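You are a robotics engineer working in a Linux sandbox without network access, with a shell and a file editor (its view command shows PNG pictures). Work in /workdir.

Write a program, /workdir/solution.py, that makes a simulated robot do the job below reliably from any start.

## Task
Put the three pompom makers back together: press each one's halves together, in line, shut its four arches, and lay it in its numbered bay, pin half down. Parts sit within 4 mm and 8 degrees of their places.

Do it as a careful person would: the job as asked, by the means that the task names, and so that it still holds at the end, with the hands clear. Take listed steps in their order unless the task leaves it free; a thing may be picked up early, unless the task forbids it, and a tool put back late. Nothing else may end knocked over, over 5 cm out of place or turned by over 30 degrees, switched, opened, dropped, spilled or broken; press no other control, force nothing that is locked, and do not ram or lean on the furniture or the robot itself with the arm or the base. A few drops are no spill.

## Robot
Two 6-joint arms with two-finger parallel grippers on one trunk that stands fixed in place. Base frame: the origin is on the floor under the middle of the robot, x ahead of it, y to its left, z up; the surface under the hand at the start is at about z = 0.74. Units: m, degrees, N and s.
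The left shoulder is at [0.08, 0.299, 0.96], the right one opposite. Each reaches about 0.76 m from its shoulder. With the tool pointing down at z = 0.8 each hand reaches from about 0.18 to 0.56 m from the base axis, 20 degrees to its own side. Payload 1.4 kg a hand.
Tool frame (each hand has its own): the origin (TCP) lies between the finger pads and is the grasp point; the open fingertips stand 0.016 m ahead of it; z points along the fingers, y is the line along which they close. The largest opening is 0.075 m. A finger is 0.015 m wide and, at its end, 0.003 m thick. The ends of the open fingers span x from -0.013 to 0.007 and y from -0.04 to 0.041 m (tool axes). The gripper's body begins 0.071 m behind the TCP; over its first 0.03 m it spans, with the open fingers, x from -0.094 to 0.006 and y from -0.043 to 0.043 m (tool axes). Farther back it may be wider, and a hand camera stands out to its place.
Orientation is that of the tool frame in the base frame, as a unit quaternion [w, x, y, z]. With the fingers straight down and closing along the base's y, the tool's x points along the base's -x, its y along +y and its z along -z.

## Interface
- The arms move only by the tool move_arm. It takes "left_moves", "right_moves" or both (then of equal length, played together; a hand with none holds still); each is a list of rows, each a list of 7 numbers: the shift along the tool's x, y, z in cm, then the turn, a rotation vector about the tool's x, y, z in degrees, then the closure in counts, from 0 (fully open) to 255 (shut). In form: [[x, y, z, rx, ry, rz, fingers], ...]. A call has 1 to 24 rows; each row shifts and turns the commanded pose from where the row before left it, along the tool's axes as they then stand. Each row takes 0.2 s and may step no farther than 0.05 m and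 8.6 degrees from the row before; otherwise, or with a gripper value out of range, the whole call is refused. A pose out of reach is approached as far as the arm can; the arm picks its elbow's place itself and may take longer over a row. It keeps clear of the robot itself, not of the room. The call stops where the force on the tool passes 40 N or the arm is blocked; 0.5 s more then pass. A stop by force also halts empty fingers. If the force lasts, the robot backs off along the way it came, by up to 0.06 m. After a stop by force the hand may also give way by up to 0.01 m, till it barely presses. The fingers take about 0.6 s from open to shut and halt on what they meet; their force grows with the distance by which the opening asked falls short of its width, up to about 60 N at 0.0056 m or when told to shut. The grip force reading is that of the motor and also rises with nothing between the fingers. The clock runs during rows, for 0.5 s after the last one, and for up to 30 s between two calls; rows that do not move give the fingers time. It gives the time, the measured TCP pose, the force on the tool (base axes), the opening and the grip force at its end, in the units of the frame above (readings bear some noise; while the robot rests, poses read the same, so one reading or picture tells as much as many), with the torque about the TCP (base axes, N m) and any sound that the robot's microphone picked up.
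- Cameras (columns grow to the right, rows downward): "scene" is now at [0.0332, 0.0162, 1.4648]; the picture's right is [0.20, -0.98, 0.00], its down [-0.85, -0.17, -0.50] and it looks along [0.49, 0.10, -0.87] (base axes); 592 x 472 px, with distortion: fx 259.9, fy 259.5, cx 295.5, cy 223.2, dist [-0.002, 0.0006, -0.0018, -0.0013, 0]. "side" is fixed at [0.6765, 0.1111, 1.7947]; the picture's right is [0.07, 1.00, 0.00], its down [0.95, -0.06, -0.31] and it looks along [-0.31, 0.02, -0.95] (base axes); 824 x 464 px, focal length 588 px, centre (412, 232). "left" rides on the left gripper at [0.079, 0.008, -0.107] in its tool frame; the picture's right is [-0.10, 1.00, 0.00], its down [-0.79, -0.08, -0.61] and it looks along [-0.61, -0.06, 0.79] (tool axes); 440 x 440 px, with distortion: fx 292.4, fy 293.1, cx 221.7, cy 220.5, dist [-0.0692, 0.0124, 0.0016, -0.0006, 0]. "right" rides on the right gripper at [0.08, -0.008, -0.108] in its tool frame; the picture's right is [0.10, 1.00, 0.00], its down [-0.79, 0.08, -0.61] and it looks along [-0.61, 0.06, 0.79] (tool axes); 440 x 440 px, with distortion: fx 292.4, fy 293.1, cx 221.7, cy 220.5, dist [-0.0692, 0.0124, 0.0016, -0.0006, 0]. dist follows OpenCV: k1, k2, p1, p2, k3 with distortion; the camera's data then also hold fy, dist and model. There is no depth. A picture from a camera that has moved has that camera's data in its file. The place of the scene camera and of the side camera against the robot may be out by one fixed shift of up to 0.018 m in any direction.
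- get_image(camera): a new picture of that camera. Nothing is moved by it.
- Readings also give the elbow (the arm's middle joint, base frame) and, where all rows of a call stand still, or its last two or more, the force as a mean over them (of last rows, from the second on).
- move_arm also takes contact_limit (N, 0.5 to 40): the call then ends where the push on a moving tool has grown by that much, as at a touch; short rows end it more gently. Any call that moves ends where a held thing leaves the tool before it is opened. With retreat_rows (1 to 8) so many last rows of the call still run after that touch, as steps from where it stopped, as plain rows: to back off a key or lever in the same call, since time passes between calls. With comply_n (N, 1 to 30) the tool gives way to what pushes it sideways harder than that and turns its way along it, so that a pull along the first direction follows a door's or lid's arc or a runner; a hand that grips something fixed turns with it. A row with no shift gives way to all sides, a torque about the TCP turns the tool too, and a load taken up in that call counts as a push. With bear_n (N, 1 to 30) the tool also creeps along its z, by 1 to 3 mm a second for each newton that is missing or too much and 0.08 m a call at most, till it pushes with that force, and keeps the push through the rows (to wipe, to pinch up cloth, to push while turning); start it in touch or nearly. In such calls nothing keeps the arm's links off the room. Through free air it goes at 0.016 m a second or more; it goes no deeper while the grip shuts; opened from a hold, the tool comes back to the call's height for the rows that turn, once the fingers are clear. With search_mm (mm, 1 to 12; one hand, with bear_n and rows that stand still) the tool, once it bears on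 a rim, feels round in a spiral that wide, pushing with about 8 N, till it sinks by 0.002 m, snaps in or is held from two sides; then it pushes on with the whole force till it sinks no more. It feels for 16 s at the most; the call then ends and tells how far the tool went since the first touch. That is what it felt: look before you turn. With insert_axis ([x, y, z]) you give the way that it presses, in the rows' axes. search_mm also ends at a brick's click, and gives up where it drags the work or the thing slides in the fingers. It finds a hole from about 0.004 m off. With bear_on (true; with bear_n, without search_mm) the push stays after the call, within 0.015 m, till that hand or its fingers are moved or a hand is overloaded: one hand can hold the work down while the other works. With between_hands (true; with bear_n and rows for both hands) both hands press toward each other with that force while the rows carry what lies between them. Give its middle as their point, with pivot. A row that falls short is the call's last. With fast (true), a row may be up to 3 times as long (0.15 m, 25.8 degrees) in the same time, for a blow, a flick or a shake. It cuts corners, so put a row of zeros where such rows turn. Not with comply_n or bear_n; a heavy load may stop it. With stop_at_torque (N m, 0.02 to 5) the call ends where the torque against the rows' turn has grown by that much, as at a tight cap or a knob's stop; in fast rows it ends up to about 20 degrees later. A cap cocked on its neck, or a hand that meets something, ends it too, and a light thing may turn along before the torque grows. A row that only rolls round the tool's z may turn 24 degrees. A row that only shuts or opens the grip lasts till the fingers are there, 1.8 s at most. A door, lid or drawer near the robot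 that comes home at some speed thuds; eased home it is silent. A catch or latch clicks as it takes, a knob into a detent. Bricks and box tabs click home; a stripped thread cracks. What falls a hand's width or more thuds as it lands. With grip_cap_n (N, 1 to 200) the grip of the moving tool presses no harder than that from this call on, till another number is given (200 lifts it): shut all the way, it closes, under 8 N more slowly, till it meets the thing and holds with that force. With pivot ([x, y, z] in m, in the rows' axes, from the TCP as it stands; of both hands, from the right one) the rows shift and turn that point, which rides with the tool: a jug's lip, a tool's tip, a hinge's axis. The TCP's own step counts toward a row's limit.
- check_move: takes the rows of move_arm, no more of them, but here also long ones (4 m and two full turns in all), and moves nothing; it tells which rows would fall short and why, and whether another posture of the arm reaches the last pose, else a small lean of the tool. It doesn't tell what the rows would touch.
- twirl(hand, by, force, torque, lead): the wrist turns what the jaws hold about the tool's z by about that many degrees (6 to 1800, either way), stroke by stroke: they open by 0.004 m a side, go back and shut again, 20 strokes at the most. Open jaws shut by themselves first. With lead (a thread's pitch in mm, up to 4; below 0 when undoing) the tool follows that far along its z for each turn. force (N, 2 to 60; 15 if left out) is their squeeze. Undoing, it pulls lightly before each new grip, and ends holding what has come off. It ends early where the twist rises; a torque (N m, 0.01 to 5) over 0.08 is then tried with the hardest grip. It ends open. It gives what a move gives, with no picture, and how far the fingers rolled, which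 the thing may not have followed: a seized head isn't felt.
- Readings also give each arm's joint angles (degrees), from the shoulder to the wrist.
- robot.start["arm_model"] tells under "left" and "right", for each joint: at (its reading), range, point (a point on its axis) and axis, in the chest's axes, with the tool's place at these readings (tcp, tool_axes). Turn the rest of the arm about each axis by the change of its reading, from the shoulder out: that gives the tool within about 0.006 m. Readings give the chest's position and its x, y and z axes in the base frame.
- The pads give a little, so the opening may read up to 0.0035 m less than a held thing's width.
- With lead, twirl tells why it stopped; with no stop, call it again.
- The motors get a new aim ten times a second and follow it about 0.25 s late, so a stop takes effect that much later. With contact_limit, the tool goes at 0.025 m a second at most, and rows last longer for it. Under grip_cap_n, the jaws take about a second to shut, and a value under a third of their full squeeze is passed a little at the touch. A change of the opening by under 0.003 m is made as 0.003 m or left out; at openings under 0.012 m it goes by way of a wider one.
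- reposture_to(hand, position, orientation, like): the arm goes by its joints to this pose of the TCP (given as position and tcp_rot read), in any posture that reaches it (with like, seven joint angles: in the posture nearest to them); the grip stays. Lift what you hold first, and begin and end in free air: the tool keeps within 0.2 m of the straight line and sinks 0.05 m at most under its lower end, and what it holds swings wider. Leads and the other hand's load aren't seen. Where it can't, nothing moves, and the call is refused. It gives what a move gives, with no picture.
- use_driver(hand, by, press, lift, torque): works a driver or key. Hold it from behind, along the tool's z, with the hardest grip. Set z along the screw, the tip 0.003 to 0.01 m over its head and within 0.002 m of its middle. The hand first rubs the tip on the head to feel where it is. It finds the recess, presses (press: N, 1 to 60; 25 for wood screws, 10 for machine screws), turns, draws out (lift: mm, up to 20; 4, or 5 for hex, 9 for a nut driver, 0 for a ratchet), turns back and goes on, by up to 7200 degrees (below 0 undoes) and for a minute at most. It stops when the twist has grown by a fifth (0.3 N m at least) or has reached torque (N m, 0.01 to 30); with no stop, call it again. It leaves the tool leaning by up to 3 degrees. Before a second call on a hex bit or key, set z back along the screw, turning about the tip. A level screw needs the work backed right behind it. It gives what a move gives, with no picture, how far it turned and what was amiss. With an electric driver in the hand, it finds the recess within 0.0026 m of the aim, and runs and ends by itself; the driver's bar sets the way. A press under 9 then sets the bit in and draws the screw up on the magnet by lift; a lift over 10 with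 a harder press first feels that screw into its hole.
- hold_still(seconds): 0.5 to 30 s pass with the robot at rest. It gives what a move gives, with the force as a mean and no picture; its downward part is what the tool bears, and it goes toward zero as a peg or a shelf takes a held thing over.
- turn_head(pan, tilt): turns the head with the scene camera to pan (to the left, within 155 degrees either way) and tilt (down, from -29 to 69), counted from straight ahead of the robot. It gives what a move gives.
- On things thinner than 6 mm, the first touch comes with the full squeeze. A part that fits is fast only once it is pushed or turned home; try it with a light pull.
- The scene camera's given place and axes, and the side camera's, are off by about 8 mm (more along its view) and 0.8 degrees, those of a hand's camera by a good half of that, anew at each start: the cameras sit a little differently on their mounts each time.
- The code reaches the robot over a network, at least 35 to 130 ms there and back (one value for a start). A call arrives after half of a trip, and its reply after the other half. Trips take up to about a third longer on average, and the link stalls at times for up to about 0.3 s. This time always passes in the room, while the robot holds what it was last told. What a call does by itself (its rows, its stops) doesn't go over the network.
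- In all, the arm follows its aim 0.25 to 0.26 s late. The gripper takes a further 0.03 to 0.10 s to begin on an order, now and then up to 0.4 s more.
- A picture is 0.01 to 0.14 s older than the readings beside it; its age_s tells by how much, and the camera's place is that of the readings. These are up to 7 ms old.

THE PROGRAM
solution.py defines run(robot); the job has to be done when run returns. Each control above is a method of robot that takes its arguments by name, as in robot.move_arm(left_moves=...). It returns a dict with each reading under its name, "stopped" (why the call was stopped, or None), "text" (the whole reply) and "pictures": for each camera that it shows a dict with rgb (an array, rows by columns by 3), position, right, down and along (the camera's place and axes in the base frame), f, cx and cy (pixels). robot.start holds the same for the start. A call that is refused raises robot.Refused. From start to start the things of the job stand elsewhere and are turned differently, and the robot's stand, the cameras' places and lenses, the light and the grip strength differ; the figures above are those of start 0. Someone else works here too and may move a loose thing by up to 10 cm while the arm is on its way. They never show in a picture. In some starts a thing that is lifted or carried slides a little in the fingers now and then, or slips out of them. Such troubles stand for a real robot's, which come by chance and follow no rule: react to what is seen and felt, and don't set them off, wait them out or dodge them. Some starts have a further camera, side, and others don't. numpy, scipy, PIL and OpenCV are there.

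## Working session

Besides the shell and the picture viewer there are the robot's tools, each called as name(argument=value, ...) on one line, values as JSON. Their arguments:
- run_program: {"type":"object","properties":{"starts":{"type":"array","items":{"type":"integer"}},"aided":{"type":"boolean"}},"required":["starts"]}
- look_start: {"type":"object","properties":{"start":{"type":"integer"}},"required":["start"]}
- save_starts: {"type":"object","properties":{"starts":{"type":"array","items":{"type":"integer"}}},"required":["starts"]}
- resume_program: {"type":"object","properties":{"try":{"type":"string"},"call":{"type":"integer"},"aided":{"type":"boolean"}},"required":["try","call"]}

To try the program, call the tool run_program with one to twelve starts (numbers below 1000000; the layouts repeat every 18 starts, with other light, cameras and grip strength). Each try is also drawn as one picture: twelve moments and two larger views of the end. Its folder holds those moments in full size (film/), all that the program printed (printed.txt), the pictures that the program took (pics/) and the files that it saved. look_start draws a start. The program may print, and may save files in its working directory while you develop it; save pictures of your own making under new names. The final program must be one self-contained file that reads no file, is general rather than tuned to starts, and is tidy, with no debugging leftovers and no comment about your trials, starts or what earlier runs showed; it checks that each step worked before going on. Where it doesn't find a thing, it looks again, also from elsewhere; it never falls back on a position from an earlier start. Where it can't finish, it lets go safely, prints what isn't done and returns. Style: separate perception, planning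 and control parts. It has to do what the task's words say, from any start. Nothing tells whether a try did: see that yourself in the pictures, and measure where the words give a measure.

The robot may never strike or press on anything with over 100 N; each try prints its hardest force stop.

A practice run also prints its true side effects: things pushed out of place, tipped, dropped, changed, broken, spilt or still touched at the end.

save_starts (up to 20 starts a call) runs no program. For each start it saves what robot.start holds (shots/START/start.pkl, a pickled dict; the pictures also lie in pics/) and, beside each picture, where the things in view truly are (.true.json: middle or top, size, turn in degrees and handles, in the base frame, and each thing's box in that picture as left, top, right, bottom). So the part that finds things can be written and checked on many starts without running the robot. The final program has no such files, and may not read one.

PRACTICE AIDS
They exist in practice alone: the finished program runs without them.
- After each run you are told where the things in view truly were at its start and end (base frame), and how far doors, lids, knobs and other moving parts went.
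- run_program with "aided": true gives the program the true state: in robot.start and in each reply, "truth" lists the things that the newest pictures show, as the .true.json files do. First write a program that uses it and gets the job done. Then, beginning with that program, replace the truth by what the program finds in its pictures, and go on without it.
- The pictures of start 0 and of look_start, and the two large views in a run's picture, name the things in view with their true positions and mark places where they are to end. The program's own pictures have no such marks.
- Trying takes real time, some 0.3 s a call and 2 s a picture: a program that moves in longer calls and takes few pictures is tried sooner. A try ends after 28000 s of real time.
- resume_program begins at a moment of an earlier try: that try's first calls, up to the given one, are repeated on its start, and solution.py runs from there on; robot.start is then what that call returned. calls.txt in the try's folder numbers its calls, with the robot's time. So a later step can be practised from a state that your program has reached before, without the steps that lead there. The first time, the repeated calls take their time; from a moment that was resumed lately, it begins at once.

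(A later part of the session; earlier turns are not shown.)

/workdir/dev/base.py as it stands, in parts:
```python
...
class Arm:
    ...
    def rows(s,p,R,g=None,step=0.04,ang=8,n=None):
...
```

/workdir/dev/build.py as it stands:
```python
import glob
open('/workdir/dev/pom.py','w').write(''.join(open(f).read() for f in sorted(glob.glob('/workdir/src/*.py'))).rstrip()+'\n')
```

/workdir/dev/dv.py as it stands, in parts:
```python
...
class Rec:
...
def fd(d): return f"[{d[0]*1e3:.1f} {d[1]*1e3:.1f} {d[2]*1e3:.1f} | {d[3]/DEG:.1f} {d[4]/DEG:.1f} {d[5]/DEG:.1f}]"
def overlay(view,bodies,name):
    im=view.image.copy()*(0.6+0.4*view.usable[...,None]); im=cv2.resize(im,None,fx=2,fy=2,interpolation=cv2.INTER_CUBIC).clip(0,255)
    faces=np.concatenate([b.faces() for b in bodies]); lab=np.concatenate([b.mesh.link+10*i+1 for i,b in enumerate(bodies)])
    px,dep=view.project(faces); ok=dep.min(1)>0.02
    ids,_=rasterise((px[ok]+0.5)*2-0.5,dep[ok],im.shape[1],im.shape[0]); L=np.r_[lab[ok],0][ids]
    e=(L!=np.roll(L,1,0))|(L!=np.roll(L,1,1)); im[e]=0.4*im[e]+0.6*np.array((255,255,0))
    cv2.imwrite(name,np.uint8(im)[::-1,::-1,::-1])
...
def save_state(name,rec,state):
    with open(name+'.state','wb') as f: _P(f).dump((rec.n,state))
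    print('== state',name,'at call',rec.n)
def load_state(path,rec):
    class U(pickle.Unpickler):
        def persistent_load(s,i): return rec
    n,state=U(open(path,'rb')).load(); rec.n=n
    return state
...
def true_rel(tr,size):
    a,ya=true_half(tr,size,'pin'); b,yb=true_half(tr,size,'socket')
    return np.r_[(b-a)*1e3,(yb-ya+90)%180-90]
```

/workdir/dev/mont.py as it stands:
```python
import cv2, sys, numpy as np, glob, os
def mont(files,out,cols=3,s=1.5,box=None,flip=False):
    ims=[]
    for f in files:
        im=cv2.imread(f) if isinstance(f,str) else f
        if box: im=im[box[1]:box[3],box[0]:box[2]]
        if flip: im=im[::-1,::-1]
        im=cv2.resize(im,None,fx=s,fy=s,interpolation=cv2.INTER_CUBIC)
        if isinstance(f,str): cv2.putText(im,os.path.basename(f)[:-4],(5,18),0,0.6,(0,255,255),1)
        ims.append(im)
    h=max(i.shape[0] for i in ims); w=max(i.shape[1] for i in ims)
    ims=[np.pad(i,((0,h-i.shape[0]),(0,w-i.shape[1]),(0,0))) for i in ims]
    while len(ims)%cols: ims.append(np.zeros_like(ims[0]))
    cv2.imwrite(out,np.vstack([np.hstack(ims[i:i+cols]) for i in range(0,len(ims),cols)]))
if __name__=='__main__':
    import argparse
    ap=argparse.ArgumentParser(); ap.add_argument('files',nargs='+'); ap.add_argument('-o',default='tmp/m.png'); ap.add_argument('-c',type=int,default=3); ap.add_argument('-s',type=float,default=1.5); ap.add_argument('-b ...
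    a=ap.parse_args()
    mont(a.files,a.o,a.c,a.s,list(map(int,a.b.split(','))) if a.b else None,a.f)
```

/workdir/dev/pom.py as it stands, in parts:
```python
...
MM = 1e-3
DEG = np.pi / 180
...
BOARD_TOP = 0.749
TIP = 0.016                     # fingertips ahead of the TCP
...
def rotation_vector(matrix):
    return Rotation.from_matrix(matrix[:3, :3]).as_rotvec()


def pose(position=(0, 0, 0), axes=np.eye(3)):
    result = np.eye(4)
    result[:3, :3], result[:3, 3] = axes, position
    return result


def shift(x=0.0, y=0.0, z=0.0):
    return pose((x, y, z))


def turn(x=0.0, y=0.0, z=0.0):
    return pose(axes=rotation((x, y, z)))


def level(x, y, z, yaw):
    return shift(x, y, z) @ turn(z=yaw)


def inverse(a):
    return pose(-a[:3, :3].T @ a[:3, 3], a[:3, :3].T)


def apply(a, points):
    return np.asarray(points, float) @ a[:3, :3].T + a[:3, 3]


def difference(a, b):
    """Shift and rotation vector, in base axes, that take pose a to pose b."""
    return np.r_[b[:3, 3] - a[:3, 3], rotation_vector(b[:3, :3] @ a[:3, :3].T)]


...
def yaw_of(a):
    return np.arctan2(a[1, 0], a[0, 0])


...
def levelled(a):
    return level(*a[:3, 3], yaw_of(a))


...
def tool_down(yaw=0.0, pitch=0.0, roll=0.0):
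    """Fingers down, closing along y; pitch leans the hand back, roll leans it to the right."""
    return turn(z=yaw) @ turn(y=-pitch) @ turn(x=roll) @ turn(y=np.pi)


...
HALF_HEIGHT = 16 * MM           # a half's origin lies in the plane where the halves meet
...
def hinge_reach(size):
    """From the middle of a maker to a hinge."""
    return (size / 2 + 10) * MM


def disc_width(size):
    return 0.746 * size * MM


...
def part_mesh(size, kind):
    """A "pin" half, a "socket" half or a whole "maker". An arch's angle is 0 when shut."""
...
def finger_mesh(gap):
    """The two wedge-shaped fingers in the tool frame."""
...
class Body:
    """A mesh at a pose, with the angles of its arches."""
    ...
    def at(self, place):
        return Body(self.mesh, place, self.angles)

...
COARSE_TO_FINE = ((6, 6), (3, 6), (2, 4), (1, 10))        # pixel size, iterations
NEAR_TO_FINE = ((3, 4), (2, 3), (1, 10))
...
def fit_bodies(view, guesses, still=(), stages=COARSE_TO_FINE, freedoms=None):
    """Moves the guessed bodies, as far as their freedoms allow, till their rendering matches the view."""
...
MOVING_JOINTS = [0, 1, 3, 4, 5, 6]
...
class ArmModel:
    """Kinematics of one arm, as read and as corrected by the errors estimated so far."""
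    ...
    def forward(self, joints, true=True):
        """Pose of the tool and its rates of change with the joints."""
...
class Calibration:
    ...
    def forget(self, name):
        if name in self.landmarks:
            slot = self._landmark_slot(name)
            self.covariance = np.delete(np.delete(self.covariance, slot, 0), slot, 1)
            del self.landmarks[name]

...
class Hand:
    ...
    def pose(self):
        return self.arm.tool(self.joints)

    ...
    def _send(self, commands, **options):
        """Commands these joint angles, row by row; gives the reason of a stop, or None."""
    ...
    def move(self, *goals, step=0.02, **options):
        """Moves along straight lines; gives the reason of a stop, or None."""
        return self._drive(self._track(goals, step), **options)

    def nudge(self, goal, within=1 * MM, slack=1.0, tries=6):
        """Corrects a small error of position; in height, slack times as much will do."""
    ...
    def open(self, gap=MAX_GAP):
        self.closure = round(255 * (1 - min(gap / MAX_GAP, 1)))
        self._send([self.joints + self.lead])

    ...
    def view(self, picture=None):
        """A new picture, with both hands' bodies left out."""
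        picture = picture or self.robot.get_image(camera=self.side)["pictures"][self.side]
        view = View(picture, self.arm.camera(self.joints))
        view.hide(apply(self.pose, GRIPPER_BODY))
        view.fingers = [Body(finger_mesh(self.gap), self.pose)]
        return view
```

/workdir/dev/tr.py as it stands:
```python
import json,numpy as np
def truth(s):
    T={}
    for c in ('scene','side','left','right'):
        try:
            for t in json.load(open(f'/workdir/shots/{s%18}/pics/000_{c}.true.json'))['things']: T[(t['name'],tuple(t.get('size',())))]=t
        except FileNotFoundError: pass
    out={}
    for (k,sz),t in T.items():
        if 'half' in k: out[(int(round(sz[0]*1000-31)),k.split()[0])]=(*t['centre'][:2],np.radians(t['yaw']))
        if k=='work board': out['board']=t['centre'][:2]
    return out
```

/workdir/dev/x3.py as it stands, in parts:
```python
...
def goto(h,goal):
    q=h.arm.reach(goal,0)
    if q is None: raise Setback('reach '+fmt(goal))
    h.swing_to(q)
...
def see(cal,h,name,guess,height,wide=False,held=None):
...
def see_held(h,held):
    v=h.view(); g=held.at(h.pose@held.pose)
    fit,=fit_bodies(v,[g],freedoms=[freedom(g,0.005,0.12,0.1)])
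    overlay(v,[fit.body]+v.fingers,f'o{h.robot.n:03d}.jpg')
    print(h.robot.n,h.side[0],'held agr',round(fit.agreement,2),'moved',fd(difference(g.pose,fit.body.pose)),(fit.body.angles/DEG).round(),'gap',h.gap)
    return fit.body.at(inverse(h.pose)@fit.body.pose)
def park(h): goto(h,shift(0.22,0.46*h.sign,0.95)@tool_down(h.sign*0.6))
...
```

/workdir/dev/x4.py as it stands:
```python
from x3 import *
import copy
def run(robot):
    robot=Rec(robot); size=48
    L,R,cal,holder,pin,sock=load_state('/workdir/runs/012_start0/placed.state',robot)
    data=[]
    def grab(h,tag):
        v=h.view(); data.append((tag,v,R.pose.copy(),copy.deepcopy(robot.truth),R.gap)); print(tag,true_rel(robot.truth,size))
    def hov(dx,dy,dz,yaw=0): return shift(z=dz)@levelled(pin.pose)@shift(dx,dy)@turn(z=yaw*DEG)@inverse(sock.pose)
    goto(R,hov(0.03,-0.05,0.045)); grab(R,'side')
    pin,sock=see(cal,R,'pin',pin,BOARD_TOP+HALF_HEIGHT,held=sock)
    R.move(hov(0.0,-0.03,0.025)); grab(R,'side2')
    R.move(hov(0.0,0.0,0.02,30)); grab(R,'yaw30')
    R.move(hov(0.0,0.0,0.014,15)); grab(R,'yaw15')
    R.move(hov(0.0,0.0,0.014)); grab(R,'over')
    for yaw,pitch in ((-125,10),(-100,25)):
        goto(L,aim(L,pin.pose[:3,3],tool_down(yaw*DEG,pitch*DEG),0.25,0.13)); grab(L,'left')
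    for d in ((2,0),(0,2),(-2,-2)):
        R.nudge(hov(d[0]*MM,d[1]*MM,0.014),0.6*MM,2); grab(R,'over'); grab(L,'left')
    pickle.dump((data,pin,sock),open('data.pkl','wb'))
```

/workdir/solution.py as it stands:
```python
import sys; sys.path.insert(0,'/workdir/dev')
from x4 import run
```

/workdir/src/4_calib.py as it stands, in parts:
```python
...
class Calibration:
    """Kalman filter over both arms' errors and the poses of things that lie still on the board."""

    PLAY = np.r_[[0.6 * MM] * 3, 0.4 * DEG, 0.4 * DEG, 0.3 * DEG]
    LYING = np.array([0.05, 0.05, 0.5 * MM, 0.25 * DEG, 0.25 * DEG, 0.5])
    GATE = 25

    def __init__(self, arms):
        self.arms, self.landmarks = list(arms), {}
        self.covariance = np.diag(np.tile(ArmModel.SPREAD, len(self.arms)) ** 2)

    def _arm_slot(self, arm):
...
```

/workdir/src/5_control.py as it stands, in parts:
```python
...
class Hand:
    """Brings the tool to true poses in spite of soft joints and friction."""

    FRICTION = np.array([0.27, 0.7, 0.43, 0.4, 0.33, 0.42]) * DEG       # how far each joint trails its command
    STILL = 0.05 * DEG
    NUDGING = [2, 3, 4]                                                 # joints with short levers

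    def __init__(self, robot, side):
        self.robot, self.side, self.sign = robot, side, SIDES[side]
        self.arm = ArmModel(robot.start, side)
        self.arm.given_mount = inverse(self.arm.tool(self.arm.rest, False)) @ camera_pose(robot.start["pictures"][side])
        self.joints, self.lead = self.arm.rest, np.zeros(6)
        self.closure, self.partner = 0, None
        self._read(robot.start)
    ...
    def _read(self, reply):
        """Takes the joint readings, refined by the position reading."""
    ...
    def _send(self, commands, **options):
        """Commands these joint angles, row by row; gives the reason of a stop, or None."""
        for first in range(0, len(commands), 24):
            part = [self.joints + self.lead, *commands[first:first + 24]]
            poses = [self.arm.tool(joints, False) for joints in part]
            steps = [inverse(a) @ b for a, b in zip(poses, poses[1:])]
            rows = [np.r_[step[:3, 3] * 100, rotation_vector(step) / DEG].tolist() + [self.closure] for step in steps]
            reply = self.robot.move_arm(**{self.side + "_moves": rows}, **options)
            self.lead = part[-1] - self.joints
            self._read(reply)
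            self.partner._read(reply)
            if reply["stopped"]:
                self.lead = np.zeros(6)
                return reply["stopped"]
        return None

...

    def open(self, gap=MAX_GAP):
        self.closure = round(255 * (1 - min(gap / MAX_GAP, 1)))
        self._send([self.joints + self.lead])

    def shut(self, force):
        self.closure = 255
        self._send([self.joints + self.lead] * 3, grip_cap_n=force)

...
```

```bash
cd /workdir/runs/013_start0; grep -E "^#|right_position" calls_full.txt | paste -sd' ' | sed 's/#/\n#/g' | cut -c1-140 | sed -n 2,26p; cd /workdir; cat > tmp/al.py <<'E'
import sys;sys.path.insert(0,'dev')
from dv import *
data,pin,sock=pickle.load(open('runs/013_start0/data.pkl','rb'))
for i,(tag,v,tool,tr,gap) in enumerate(data):
    up=sock.at(tool@sock.pose); still=[]
    if tag=='left':
        still=[Body(finger_mesh(gap),tool)]
        fr=[np.r_[[.01]*3,[.01]*2,.03,.01,.01]]*2
    else: fr=[np.r_[.004,.004,.0007,.005,.005,.01,.01,.01],np.r_[[.0005]*3,[.005]*3,.005,.005]]
    fits=fit_bodies(v,[pin,up],still,stages=COARSE_TO_FINE if tag=='left' else NEAR_TO_FINE,freedoms=fr)
    rel=difference(fits[0].body.pose,fits[1].body.pose); t=true_rel(tr,48)
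    print(tag,'kin',difference(pin.pose,up.pose)[:3]*1e3-t[:3],'fit',rel[:3]*1e3-t[:3],round(rel[5]/DEG-t[3],1),[round(f.agreement,2) for f in fits],np.sqrt(np.diag(fits[0].covariance))[:3]*1e3)
    overlay(v,[f.body for f in fits]+v.fingers+still,f'tmp/a{i:02d}.jpg')
E
OMP_NUM_THREADS=1 python tmp/al.py; python dev/mont.py tmp/a0[012567].jpg -o tmp/m.png -c 3 -s 0.65
```

```text
#55 move_arm {'right_moves': 16} stopped=None right_position: [0.3442, -0.0133, 0.8396] 
#56 get_image {'camera': 'right'} stopped=None 
#57 get_image {'camera': 'right'} stopped=None 
#58 move_arm {'right_moves': 3} stopped=None right_position: [0.3278, 0.0217, 0.8192] 
#59 get_image {'camera': 'right'} stopped=None 
#60 move_arm {'right_moves': 5} stopped=None right_position: [0.3472, 0.0474, 0.8142] 
#61 get_image {'camera': 'right'} stopped=None 
#62 move_arm {'right_moves': 3} stopped=None right_position: [0.3438, 0.0458, 0.8058] 
#63 get_image {'camera': 'right'} stopped=None 
#64 move_arm {'right_moves': 3} stopped=None right_position: [0.3457, 0.045, 0.8062] 
#65 get_image {'camera': 'right'} stopped=None 
#66 move_arm {'left_moves': 24} stopped=None right_position: [0.3458, 0.0446, 0.8063] 
#67 move_arm {'left_moves': 10} stopped=None right_position: [0.3459, 0.0445, 0.8063] 
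#68 get_image {'camera': 'left'} stopped=None 
#69 move_arm {'left_moves': 8} stopped=None right_position: [0.3479, 0.0428, 0.8065] 
#70 get_image {'camera': 'left'} stopped=None 
#71 move_arm {'right_moves': 1} stopped=None right_position: [0.348, 0.0437, 0.8065] 
#72 move_arm {'right_moves': 1} stopped=None right_position: [0.3478, 0.0436, 0.8069] 
#73 move_arm {'right_moves': 1} stopped=None right_position: [0.3479, 0.0435, 0.8067] 
#74 move_arm {'right_moves': 1} stopped=None right_position: [0.3478, 0.0437, 0.807] 
#75 move_arm {'right_moves': 1} stopped=None right_position: [0.3477, 0.0436, 0.8066] 
#76 move_arm {'right_moves': 1} stopped=None right_position: [0.3482, 0.0433, 0.807] 
#77 get_image {'camera': 'right'} stopped=None 
#78 get_image {'camera': 'left'} stopped=None 
#79 move_arm {'right_moves': 1} stopped=None right_position: [0.3478, 0.0452, 0.8064] 
side kin [ 2.36  1.23 -0.69] fit [ 2.1   0.28 -0.52] -0.3 [0.94, 0.76] [0.06 0.05 0.2 ]
side2 kin [1.97 0.75 0.07] fit [ 0.46 -0.26  0.61] 0.2 [0.87, 0.75] [0.06 0.05 0.15]
yaw30 kin [ 1.63  0.75 -0.69] fit [ 0.53  0.45 -0.76] -0.1 [0.88, 0.76] [0.05 0.06 0.14]
yaw15 kin [ 4.18 -0.22  0.74] fit [-0.09 -0.21  0.34] -0.4 [0.82, 0.75] [0.05 0.05 0.11]
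over kin [ 3.97 -0.58 -0.38] fit [ 0.56  0.04 -1.34] -0.3 [0.84, 0.74] [0.08 0.07 0.26]
left kin [ 3.85 -0.42 -0.27] fit [ 0.05 -0.05 -0.84] 0.1 [0.8, 0.88] [0.11 0.44 0.59]
left kin [ 2.24  0.82 -0.03] fit [-0.16 -0.4  -1.44] -0.2 [0.78, 0.83] [0.11 0.3  0.38]
over kin [1.74 0.44 0.4 ] fit [ 0.3 -0.1  0.2] 0.0 [0.78, 0.76] [0.11 0.08 0.33]
left kin [1.74 0.44 0.4 ] fit [-0.28 -0.9  -0.91] -0.4 [0.79, 0.83] [0.11 0.29 0.37]
over kin [0.89 1.28 0.49] fit [0.38 0.25 0.07] 0.3 [0.74, 0.76] [0.12 0.09 0.35]
left kin [0.89 1.28 0.49] fit [-0.36 -0.9  -1.61] 0.3 [0.79, 0.83] [0.11 0.29 0.38]
over kin [1.13 1.37 0.86] fit [0.31 0.3  0.54] -0.5 [0.74, 0.74] [0.07 0.07 0.23]
left kin [1.13 1.37 0.86] fit [-0.52 -1.03 -1.49] -0.2 [0.83, 0.86] [0.11 0.27 0.35]
```

View /workdir/tmp/m.png

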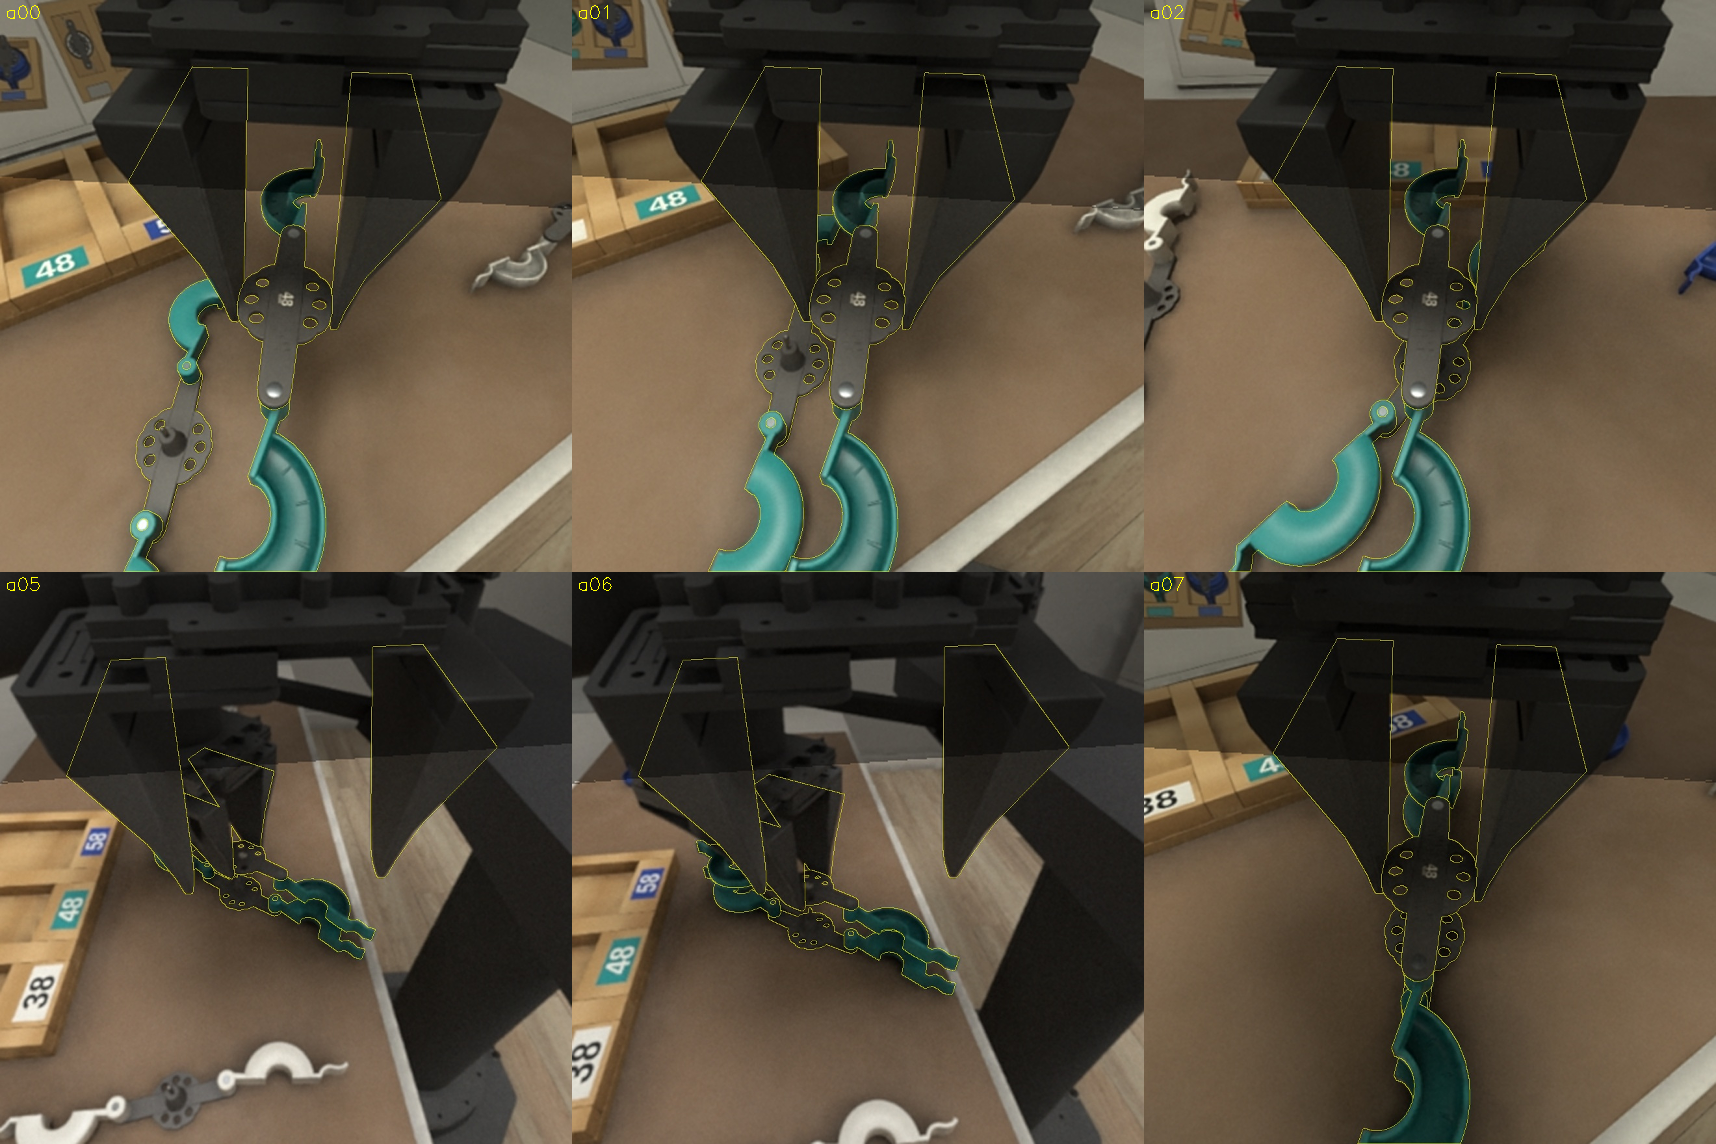

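```bash
cd /workdir; export OMP_NUM_THREADS=1; cat > tmp/st.py <<'E'
import sys,re;sys.path.insert(0,'dev')
from dv import *
st=pickle.load(open('shots/0/start.pkl','rb'))
txt=open('runs/011_start0/calls_full.txt').read().split('\n#'); D=pickle.load(open('tmp/fricD.pkl','rb'))
def get(t,k): return np.array(eval(re.search(k+r': (\[.*?\])',t).group(1)))
for side,first in (('right',0),('left',132)):
    a=ArmModel(st,side); T=txt[first:first+131]; c,J,P=D[side]
    tau=np.array([a.forward(j*DEG,False)[1].T@np.r_[get(t,side+'_contact_force'),get(t,side+'_torque')] for t,j in zip(T,J)])
    lead=(c-J)*DEG
    for j in range(6):
        x=np.diff(lead[:,j]);y=np.diff(tau[:,j]); print(side,j+1,'k',round(x@y/(x@x),1),'corr',round(np.corrcoef(x,y)[0,1],2),'tau sd',tau[:,j].std().round(2),'mean',tau[:,j].mean().round(2))
txt=open('runs/012_start0/calls_full.txt').read().split('\n#'); a=ArmModel(st,'right')
for t in txt[67:80]:
    if 'joint' in t:
        j=get(t,'right_joint angles')[MOVING_JOINTS]; print(t[:3],j,a.forward(j*DEG,False)[1].T@np.r_[get(t,'right_contact_force'),get(t,'right_torque')])
E
python tmp/st.py
```

```text
right 1 k -27.5 corr -0.31 tau sd 0.23 mean 0.0
right 2 k -19.0 corr -0.24 tau sd 0.42 mean 0.09
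right 3 k -62.3 corr -0.3 tau sd 0.77 mean 0.05
right 4 k -40.6 corr -0.32 tau sd 0.51 mean -0.0
right 5 k -5.9 corr -0.19 tau sd 0.11 mean -0.0
right 6 k -4.3 corr -0.27 tau sd 0.06 mean -0.0
left 1 k -18.5 corr -0.23 tau sd 0.22 mean 0.02
left 2 k -7.4 corr -0.09 tau sd 0.35 mean 0.1
left 3 k -80.8 corr -0.32 tau sd 0.8 mean 0.11
left 4 k -17.3 corr -0.14 tau sd 0.53 mean 0.03
left 5 k -6.3 corr -0.17 tau sd 0.12 mean -0.01
left 6 k -3.6 corr -0.25 tau sd 0.05 mean 0.0
69  [42.1 52.7 70.4 59.4 84.1 72.2] [ 1.21  0.13  1.73  1.63 -0.41 -0.2 ]
70  [42.3 52.8 70.2 59.2 84.2 72.4] [ 1.04 -0.36  1.72  1.96 -0.44 -0.36]
72  [42.2 52.6 70.5 58.9 84.1 72.1] [-0.12 -2.27 -1.09  0.2  -0.2   0.02]
73  [42.1 52.6 70.5 58.8 84.1 72.2] [ 0.5  -2.47 -0.9   0.47 -0.44 -0.08]
75  [42.1 52.6 70.6 58.6 84.  72.2] [-0.27 -3.73 -2.26 -0.15 -0.37  0.06]
76  [42.2 52.5 70.8 58.3 83.9 72.2] [-0.19 -4.33 -2.85 -0.43 -0.45  0.11]
77  [42.3 52.3 71.3 57.8 83.9 72.2] [ 0.   -4.01 -1.77  0.45 -0.49 -0.04]
78  [42.1 52.7 70.7 58.1 83.7 72.3] [ 0.01 -3.36 -0.27  1.58 -0.37 -0.3 ]
79  [42.1 52.5 71.1 57.6 83.3 72.3] [-0.48 -5.37 -2.82  0.15 -0.44  0.03]
```

```bash
cd /workdir; sed -i 's/    PLAY = np.r_\[\[0.6 \* MM\] \* 3, 0.4 \* DEG, 0.4 \* DEG, 0.3 \* DEG\]/    PLAY = np.r_[1.2 * MM, 1.2 * MM, 0.7 * MM, [0.4 * DEG] * 3]/' src/4_calib.py; python dev/build.py; cat > dev/x5.py <<'E'
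from x3 import *
def extra(robot):
    return [l for l in robot.last['text'].split('\n') if not l.startswith(('left_','right_','chest','head','clock'))]
def pair(R,pin,sock,size):
    v=R.view(); up_=sock.at(R.pose@sock.pose)
    fr=[np.r_[.004,.004,.0007,.005,.005,.01,.01,.01],np.r_[[.0005]*3,[.005]*3,.005,.005]]
    fits=fit_bodies(v,[pin,up_],stages=NEAR_TO_FINE,freedoms=fr)
    overlay(v,[f.body for f in fits]+v.fingers,f'o{R.robot.n:03d}.jpg')
    rel=difference(fits[0].body.pose,fits[1].body.pose)
    print(R.robot.n,'pair',fd(rel),[round(f.agreement,2) for f in fits],'true',true_rel(R.robot.truth,size))
    return fits[0].body.at(level(*fits[0].body.pose[:2,3],pin.pose[2,3],yaw_of(fits[0].body.pose))),rel
def join(robot,cal,R,pin,sock,size):
    def hov(dx,dy,dz,yaw=0): return shift(z=dz)@levelled(pin.pose)@shift(dx,dy)@turn(z=yaw*DEG)@inverse(sock.pose)
    goto(R,hov(0.02,-0.045,0.04))
    pin,sock=see(cal,R,'pin',pin,BOARD_TOP+HALF_HEIGHT,held=sock); pin=pin.at(levelled(pin.pose))
    R.move(hov(0,0,0.03),hov(0,0,0.015),step=0.01)
    for k in range(6):
        pin,rel=pair(R,pin,sock,size)
        if np.linalg.norm(rel[:2])<0.8*MM: break
        R.nudge(hov(0,0,0.013),0.5*MM,3)
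    for dz in (0.006,0.0):
        R.move(hov(0,0,dz),step=0.002,touching=True); print(robot.n,dz,fd(difference(pin.pose,R.pose@sock.pose)),R.force,extra(robot))
        pin,rel=pair(R,pin,sock,size)
    for f in (4,8,12,16,22,28):
        R._send([R.joints+R.lead]*6,bear_n=f); print(robot.n,f,fd(difference(pin.pose,R.pose@sock.pose)),R.force,extra(robot))
        if 'click' in robot.last['text']: break
    pin,rel=pair(R,pin,sock,size)
    return pin,sock
def run(robot):
    robot=Rec(robot); size=48
    L,R,cal,holder,pin,sock=load_state('/workdir/runs/012_start0/placed.state',robot)
    pin,sock=join(robot,cal,R,pin,sock,size)
    R.lead*=0
    for k in range(3):
        R.move(up(R.pose,0.015),step=0.005); print(fd(difference(pin.pose,R.pose@sock.pose)),R.force)
    m=see_held(R,Body(part_mesh(size,'maker'),sock.pose,np.r_[pin.angles,sock.angles])); print(true_rel(robot.truth,size))
    save_state('pressed',robot,(L,R,cal,holder,m))
E
sed -i 's/from x[0-9a-z]* import/from x5 import/' solution.py
```

```text
(no output)
```

resume_program(try="012_start0", call=54, aided=true)

```text
start 0: the program ran to its end; ended at 146 s after 31 calls; force stops 0; side effects: pom half is still touched; picture: runs/014_start0/film.png
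truly, at the start (base frame, m): pin half middle [0.386, 0.203, 0.762], turned 8.0 degrees; pin half middle [0.441, 0.498, 0.762], turned -133.0 degrees; pin half middle [0.45, 0.344, 0.762], turned -1.0 degrees; socket half middle [0.346, -0.232, 0.757], turned 98.0 degrees; socket half middle [0.332, 0.008, 0.757], turned -83.0 degrees; socket half middle [0.477, -0.17, 0.757], turned -42.0 degrees; teal first upper arch middle [0.341, -0.057, 0.754], turned to 168.0 degrees (shut 0.0, open 180.0); teal second upper arch middle [0.322, 0.073, 0.754], turned to 170.0 degrees (shut 0.0, open 180.0); white first upper arch middle [0.339, -0.177, 0.754], turned to 166.0 degrees (shut 0.0, open 180.0); blue second upper arch middle [0.419, -0.121, 0.754], turned to 169.0 degrees (shut 0.0, open 180.0); work board middle [0.436, 0.07, 0.744], turned -90.0 degrees; white second lower arch middle [0.331, 0.196, 0.76], turned to 168.0 degrees (shut 0.0, open 180.0); blue second lower arch middle [0.374, 0.343, 0.761], turned to 170.0 degrees (shut 0.0, open 180.0); white first lower arch middle [0.44, 0.212, 0.76], turned to 172.0 degrees (shut 0.0, open 180.0); teal first lower arch middle [0.397, 0.449, 0.76], turned to 170.0 degrees (shut 0.0, open 180.0); maker holder middle [0.53, 0.067, 0.759], turned -90.0 degrees
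truly, at the end (base frame, m): pin half middle [0.386, 0.203, 0.762], turned 8.0 degrees; pin half middle [0.35, 0.066, 0.762], turned 144.0 degrees; pin half middle [0.45, 0.344, 0.762], turned -1.0 degrees; socket half middle [0.346, -0.232, 0.757], turned 98.0 degrees; socket half middle [0.35, 0.066, 0.774], turned 144.0 degrees; socket half middle [0.477, -0.17, 0.757], turned -42.0 degrees; teal second upper arch middle [0.404, 0.03, 0.77], turned to 170.2 degrees (shut 0.0, open 180.0); teal first upper arch middle [0.296, 0.103, 0.771], turned to 168.1 degrees (shut 0.0, open 180.0); teal second lower arch middle [0.404, 0.029, 0.76], turned to 169.1 degrees (shut 0.0, open 180.0); teal first lower arch middle [0.296, 0.103, 0.76], turned to 170.0 degrees (shut 0.0, open 180.0); work board middle [0.436, 0.07, 0.744], turned -90.0 degrees; white second lower arch middle [0.331, 0.196, 0.76], turned to 168.0 degrees (shut 0.0, open 180.0); white first lower arch middle [0.44, 0.213, 0.76], turned to 172.0 degrees (shut 0.0, open 180.0); maker holder middle [0.53, 0.067, 0.759], turned -90.0 degrees; blue second upper arch middle [0.419, -0.121, 0.754], turned to 169.0 degrees (shut 0.0, open 180.0); white first upper arch middle [0.339, -0.177, 0.754], turned to 166.0 degrees (shut 0.0, open 180.0)
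truly, parts that move: teal first upper arch turns from 0 (shut) to 180 (open) degrees: 168 at the start, 168 to 168.1 on the way, 168.1 at the end; teal second upper arch turns from 0 (shut) to 180 (open) degrees: 170 at the start, 169.9 to 170.2 on the way, 170.2 at the end; white first upper arch turns from 0 (shut) to 180 (open) degrees: 166 at the start, 166 to 166 on the way, 166 at the end; blue second upper arch turns from 0 (shut) to 180 (open) degrees: 169 at the start, 169 to 169 on the way, 169 at the end; white second lower arch turns from 0 (shut) to 180 (open) degrees: 168 at the start, 168 to 168 on the way, 168 at the end; blue second lower arch turns from 0 (shut) to 180 (open) degrees: 170 at the start, 170 to 170 on the way, 170 at the end; white first lower arch turns from 0 (shut) to 180 (open) degrees: 172 at the start, 172 to 172 on the way, 172 at the end; teal first lower arch turns from 0 (shut) to 180 (open) degrees: 170 at the start, 170 to 170 on the way, 170 at the end
56 r pin agr 0.93 moved [-3.0 2.5 -1.1 | 0.9 -1.0 0.3] -> (344.6,53.2,15.8 yaw -34.8 tilt 0.4) [169. 170.] True
     held agr 0.76 moved [0.0 0.1 0.1 | 0.2 -0.2 0.0] rel [-5.9 -50.9 42.7 | 0.0 0.4 -0.4] sd [0.08 0.05 0.25] [0.04 0.05 0.07]
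58 pair [-0.3 1.7 17.8 | 0.7 -0.5 -0.2] [0.88, 0.74] true [-0.67  1.   18.    0.  ]
63 pair [1.0 0.4 13.9 | 0.2 -0.8 -0.1] [0.88, 0.75] true [ 0.67  0.   14.    0.  ]
70 pair [-0.4 0.4 13.5 | 0.2 -0.6 -0.4] [0.84, 0.74] true [-0.67  0.   13.    0.  ]
71 0.006 [2.4 1.2 6.1 | 0.4 -0.4 0.1] [-1.2  0.1  0.8] ["right joints allow a turn about the tool's z of: [40.0, -200.0]"]
72 pair [0.5 0.5 6.2 | 0.4 -0.6 0.1] [0.85, 0.74] true [0.   0.33 7.   1.  ]
73 0.0 [-0.5 0.1 1.5 | -0.1 -0.1 -0.0] [-3.  -2.9  2.1] ["right joints allow a turn about the tool's z of: [40.0, -200.0]"]
74 pair [-0.2 1.1 2.7 | -0.1 -0.3 0.1] [0.82, 0.74] true [ 0.33 -0.33  2.    1.  ]
75 4 [-1.4 2.2 0.8 | 0.1 -0.1 0.2] [-1.4 -2.4  5.5] ["right joints allow a turn about the tool's z of: [40.0, -200.0]"]
76 8 [-0.8 2.5 0.5 | 0.3 -0.0 0.1] [ 0.1 -0.1  9.6] ["right joints allow a turn about the tool's z of: [40.0, -200.0]"]
77 12 [-1.6 3.9 0.3 | 0.5 0.0 0.1] [-0.5 -0.1 11.2] ["right joints allow a turn about the tool's z of: [40.0, -200.0]"]
78 16 [-1.9 5.4 -0.6 | 0.9 0.0 0.1] [ 1.  -1.7 14.3] ["right joints allow a turn about the tool's z of: [40.0, -200.0]"]
79 22 [-1.8 7.7 -2.0 | 1.8 0.3 0.1] [-0.2 -2.4 19.6] ["right joints allow a turn about the tool's z of: [40.0, -200.0]", 'heard: snap']
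80 28 [-2.1 9.6 -2.7 | 2.5 0.6 0.1] [-2.6 -6.  25.2] ["right joints allow a turn about the tool's z of: [40.0, -200.0]"]
81 pair [-0.6 2.5 -2.4 | 2.1 -0.2 0.3] [0.6, 0.72] true [ 0.   -0.33  1.    0.  ]
[-0.6 4.4 -1.6 | 3.0 0.7 0.2] [-0.2 -2.5 17. ]
[-0.2 4.8 -1.1 | 3.2 0.5 0.2] [ 3.6  0.1 13.6]
[-0.2 5.1 -0.6 | 3.2 0.5 0.1] [ 1.3 -1.5  9.2]
85 r held agr 0.75 moved [0.5 -0.3 0.1 | -1.0 -2.2 -0.2] [168. 170. 171. 168.] gap 0.0342
[ 0.   -0.67  1.    0.  ]
== state pressed at call 85
```

```bash
cd /workdir; python - <<'E'
s=open('src/5_control.py').read()
s=s.replace('''    STILL = 0.05 * DEG
''','''    STIFFNESS = np.array([80, 80, 80, 10, 10, 10])                      # N m per radian
    STILL = 0.05 * DEG
''')
s=s.replace('''    def open(self, gap''','''    def push(self, force, point=(0, 0, TIP), rows=4):
        """Winds the soft joints up so that this point of the tool bears on what it touches with a force."""
        tool, rates = self.arm.forward(self.joints)
        lead = rates.T @ np.r_[force, np.cross(tool[:3, :3] @ point, force)] / self.STIFFNESS
        return self._send([self.joints + self.lead + (lead - self.lead) * share for share in np.arange(1, rows + 1) / rows])

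    def open(self, gap''')
s=s.replace('''            self.partner._read(reply)
''','''            self.partner._read(reply)
            self.heard = reply["text"].partition("heard:")[2].partition("\\n")[0]
''')
open('src/5_control.py','w').write(s)
E
python dev/build.py; cat > dev/x6.py <<'E'
from x5 import *
def angles(robot,size): return [robot.truth[f'{COL[size]} {w} {lv} arch']['now'] for lv in ('lower','upper') for w in ('first','second')]
def tips_at(point,axes): return pose(point,axes[:3,:3])@shift(-1.5*MM,0,-TIP)
def run(robot):
    robot=Rec(robot); size=48
    L,R,cal,holder,m=load_state('/workdir/runs/014_start0/pressed.state',robot)
    R.move(up(R.pose,0.05),step=0.01); R.move(up(R.pose,0.01),step=0.01); m=see_held(R,m); print(true_rel(robot.truth,size))
    spot=level(0.35,0.05,BOARD_TOP+HALF_HEIGHT,-55*DEG); g=spot@inverse(m.pose)
    R.move(up(g,0.02)); R.move(g,step=0.004); R.open(disc_width(size)+0.016); m=m.at(spot); R.move(up(g,0.05)); R.open(); cal.forget('pin')
    m=see(cal,R,'m',m,BOARD_TOP+HALF_HEIGHT); park(R)
    axes={h:tool_down(20*DEG,0,-h.sign*35*DEG) for h in (L,R)}
    goto(L,tips_at(m.pose[:3,3]+(0,0,0.016),axes[L])@shift(z=-0.04)); m=see(cal,L,'m',m,BOARD_TOP+HALF_HEIGHT)
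    L.shut(20); g=tips_at(m.pose[:3,3]+(0,0,0.017),axes[L])
    L.move(up(g,0.01),step=0.01); L.nudge(up(g,0.01),1*MM,2); L.move(up(g,-0.002),step=0.003,touching=True); print('touch',fd(difference(g,L.pose)))
    save_state('touch',robot,(L,R,cal,holder,m))
    for f in (4,8,12,16,10):
        L.push(np.array([0,0,-f])); L._send([L.joints+L.lead]*12)
        w=np.r_[robot.last['left_mean force'],robot.last['left_torque']]; tau=-L.arm.forward(L.joints,False)[1].T@w
        print(f,fd(difference(g,L.pose)),w,'lead',L.lead/DEG,'K',(tau/L.lead).round())
    h=hinge_reach(size); rad=size/2*MM+0.003
    def path(th): return tips_at(apply(levelled(m.pose)@shift(h)@turn(z=th*DEG),(-h,-rad,-0.008)),axes[R])
    goto(R,up(path(100),0.07)@shift(z=-0.06))
    poses=[up(path(205),0.04)]+[path(t) for t in (205,170,130,90,50,20,0)]
    P=[R.pose]+poses; rows=[]
    for a,b in zip(P,P[1:]):
        s=inverse(a)@b; rows.append(np.r_[s[:3,3]*100,rotation_vector(s)/DEG].tolist()+[255])
    print(robot.check_move(right_moves=rows)['text'][:900])
    robot.get_image(camera='right'); robot.get_image(camera='side')
    save_state('hold',robot,(L,R,cal,holder,m))
E
sed -i 's/from x[0-9a-z]* import/from x6 import/' solution.py
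```

```text
(no output)
```

resume_program(try="014_start0", call=85, aided=true)

```text
start 0: the program ran to its end; ended at 211 s after 33 calls; force stops 0; side effects: pom half is still touched; picture: runs/015_start0/film.png
truly, at the start (base frame, m): pin half middle [0.386, 0.203, 0.762], turned 8.0 degrees; pin half middle [0.441, 0.498, 0.762], turned -133.0 degrees; pin half middle [0.45, 0.344, 0.762], turned -1.0 degrees; socket half middle [0.346, -0.232, 0.757], turned 98.0 degrees; socket half middle [0.332, 0.008, 0.757], turned -83.0 degrees; socket half middle [0.477, -0.17, 0.757], turned -42.0 degrees; teal first upper arch middle [0.341, -0.057, 0.754], turned to 168.0 degrees (shut 0.0, open 180.0); teal second upper arch middle [0.322, 0.073, 0.754], turned to 170.0 degrees (shut 0.0, open 180.0); white first upper arch middle [0.339, -0.177, 0.754], turned to 166.0 degrees (shut 0.0, open 180.0); blue second upper arch middle [0.419, -0.121, 0.754], turned to 169.0 degrees (shut 0.0, open 180.0); work board middle [0.436, 0.07, 0.744], turned -90.0 degrees; white second lower arch middle [0.331, 0.196, 0.76], turned to 168.0 degrees (shut 0.0, open 180.0); blue second lower arch middle [0.374, 0.343, 0.761], turned to 170.0 degrees (shut 0.0, open 180.0); white first lower arch middle [0.44, 0.212, 0.76], turned to 172.0 degrees (shut 0.0, open 180.0); teal first lower arch middle [0.397, 0.449, 0.76], turned to 170.0 degrees (shut 0.0, open 180.0); maker holder middle [0.53, 0.067, 0.759], turned -90.0 degrees
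truly, at the end (base frame, m): pin half middle [0.386, 0.203, 0.762], turned 8.0 degrees; pin half middle [0.351, 0.054, 0.762], turned 123.0 degrees; pin half middle [0.45, 0.344, 0.762], turned -1.0 degrees; socket half middle [0.346, -0.232, 0.757], turned 98.0 degrees; socket half middle [0.351, 0.054, 0.773], turned 124.0 degrees; socket half middle [0.477, -0.17, 0.757], turned -42.0 degrees; teal first upper arch middle [0.313, 0.108, 0.77], turned to 168.1 degrees (shut 0.0, open 180.0); teal first lower arch middle [0.313, 0.107, 0.76], turned to 170.0 degrees (shut 0.0, open 180.0); teal second upper arch middle [0.389, 0.001, 0.77], turned to 170.2 degrees (shut 0.0, open 180.0); teal second lower arch middle [0.388, 0.0, 0.76], turned to 169.1 degrees (shut 0.0, open 180.0); work board middle [0.436, 0.07, 0.744], turned -90.0 degrees; white second lower arch middle [0.331, 0.196, 0.76], turned to 168.0 degrees (shut 0.0, open 180.0); blue second upper arch middle [0.419, -0.121, 0.754], turned to 169.0 degrees (shut 0.0, open 180.0); white first lower arch middle [0.44, 0.213, 0.76], turned to 172.0 degrees (shut 0.0, open 180.0); maker holder middle [0.53, 0.067, 0.759], turned -90.0 degrees; white first upper arch middle [0.339, -0.177, 0.754], turned to 166.0 degrees (shut 0.0, open 180.0)
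truly, parts that move: teal first upper arch turns from 0 (shut) to 180 (open) degrees: 168 at the start, 168 to 168.1 on the way, 168.1 at the end; teal second upper arch turns from 0 (shut) to 180 (open) degrees: 170 at the start, 169.9 to 170.2 on the way, 170.2 at the end; white first upper arch turns from 0 (shut) to 180 (open) degrees: 166 at the start, 166 to 166 on the way, 166 at the end; blue second upper arch turns from 0 (shut) to 180 (open) degrees: 169 at the start, 169 to 169 on the way, 169 at the end; white second lower arch turns from 0 (shut) to 180 (open) degrees: 168 at the start, 168 to 168 on the way, 168 at the end; blue second lower arch turns from 0 (shut) to 180 (open) degrees: 170 at the start, 170 to 170 on the way, 170 at the end; white first lower arch turns from 0 (shut) to 180 (open) degrees: 172 at the start, 172 to 172 on the way, 172 at the end; teal first lower arch turns from 0 (shut) to 180 (open) degrees: 170 at the start, 170 to 170 on the way, 170 at the end
88 r held agr 0.74 moved [-0.0 0.0 0.1 | -0.0 0.1 0.1] [168. 170. 170. 168.] gap 0.0342
[0. 0. 1. 1.]
94 r m agr 0.83 moved [0.7 0.9 0.8 | 0.2 -0.1 -0.2] -> (350.7,50.9,16.6 yaw -55.2 tilt 0.2) [168. 169. 170. 168.] True
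99 l m agr 0.82 moved [-3.8 -0.4 -1.3 | 0.4 0.7 -0.4] -> (349.4,50.1,16.3 yaw -55.6 tilt 0.3) [169. 167. 170. 168.] True
touch [0.3 0.1 0.3 | 0.0 -0.2 -0.0]
== state touch at call 104
4 [0.2 0.6 -0.3 | 0.4 -0.3 -0.1] [ 0.47 -0.08  2.91 -0.02  0.   -0.04] lead [-0.06  0.99  0.66  1.63  1.85 -0.38] K [-51.  62.  75.  11.   8.   9.]
8 [-0.5 1.4 -1.7 | 0.7 -0.3 -0.1] [ 1.28 -0.47  6.26 -0.02  0.03  0.01] lead [-0.08  1.89  1.23  3.37  3.94 -1.05] K [-137.   71.   91.   12.    7.   12.]
12 [-1.3 2.0 -2.9 | 1.0 -0.2 -0.2] [ 1.17 -0.5  10.9   0.    0.06 -0.01] lead [-0.04  2.83  1.92  5.    6.2  -1.61] K [-202.   78.   88.   12.    9.   12.]
16 [-3.4 2.9 -4.1 | 1.4 0.4 -0.2] [-0.33  0.07 13.54 -0.17 -0.02 -0.02] lead [-0.06  3.81  2.62  6.17  8.36 -2.26] K [81. 69. 66.  9.  9.  9.]
10 [-1.6 2.2 -2.4 | 1.0 0.0 -0.1] [ 0.8  -0.32  9.6  -0.04 -0.01  0.02] lead [ 0.09  2.58  1.59  4.47  5.44 -1.5 ] K [80. 76. 92. 12.  9. 11.]
every row is in reach
== state hold at call 118
```

```bash
cd /workdir; cat > dev/x7.py <<'E'
from x6 import *
def run(robot):
    robot=Rec(robot); size=48
    L,R,cal,holder,m=load_state('/workdir/runs/015_start0/hold.state',robot)
    axes={h:tool_down(20*DEG,0,-h.sign*35*DEG) for h in (L,R)}
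    h=hinge_reach(size); rad=size/2*MM+0.003
    def path(S,th,end): return tips_at(apply(levelled(m.pose)@turn(z=end*np.pi)@shift(h)@turn(z=th*DEG),(-h,-rad,-0.008)),axes[S])
    def rep(tag,S,H,g):
        robot.get_image(camera='side'); print(robot.n,tag,fd(difference(g,S.pose)),S.force,'H',fd(difference(p0,H.pose)),angles(robot,size),robot.truth['pin half48']['centre'][:2],robot.truth['pin half48']['yaw'],S.heard)
    for S,H,end in ((R,L,0),(L,R,1)):
        if end:
            S.push(np.zeros(3)); S.move(up(S.pose,0.02)); S.move(S.pose@shift(z=-0.06))
            g=tips_at(m.pose[:3,3]+(0,0,0.017),axes[H]); H.move(up(g,0.02)); H.nudge(up(g,0.02),1*MM,2); H.move(up(g,-0.002),step=0.003,touching=True); H.push(np.array([0,0,-10]))
        p0=H.pose
        S.shut(20); g=path(S,205,end)
        S.move(up(g,0.04)); rep('above',S,H,up(g,0.04))
        S.move(g,step=0.01); rep('down',S,H,g); S.view()
        for a,b in ((205,140),(140,80),(80,30),(30,10),(10,0),(0,-6),(-6,-12)):
            S.move(*[path(S,t,end) for t in np.linspace(a,b,2+(a-b)//10)[1:]],step=0.01,touching=b<=0); rep(b,S,H,path(S,b,end))
        S.view(); S.move(path(S,25,end),step=0.01); S.move(up(S.pose,0.04))
        if not end: S.move(S.pose@shift(z=-0.04))
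    L.move(L.pose@shift(z=-0.06)); park(L); R.push(np.zeros(3)); R.move(up(R.pose,0.02)); R.move(R.pose@shift(z=-0.05)); R.open()
    m.angles[:]=0; m=see(cal,R,'m',m,BOARD_TOP+HALF_HEIGHT); print(angles(robot,size))
    save_state('swept',robot,(L,R,cal,holder,m))
E
sed -i 's/from x[0-9a-z]* import/from x7 import/' solution.py
```

```text
(no output)
```

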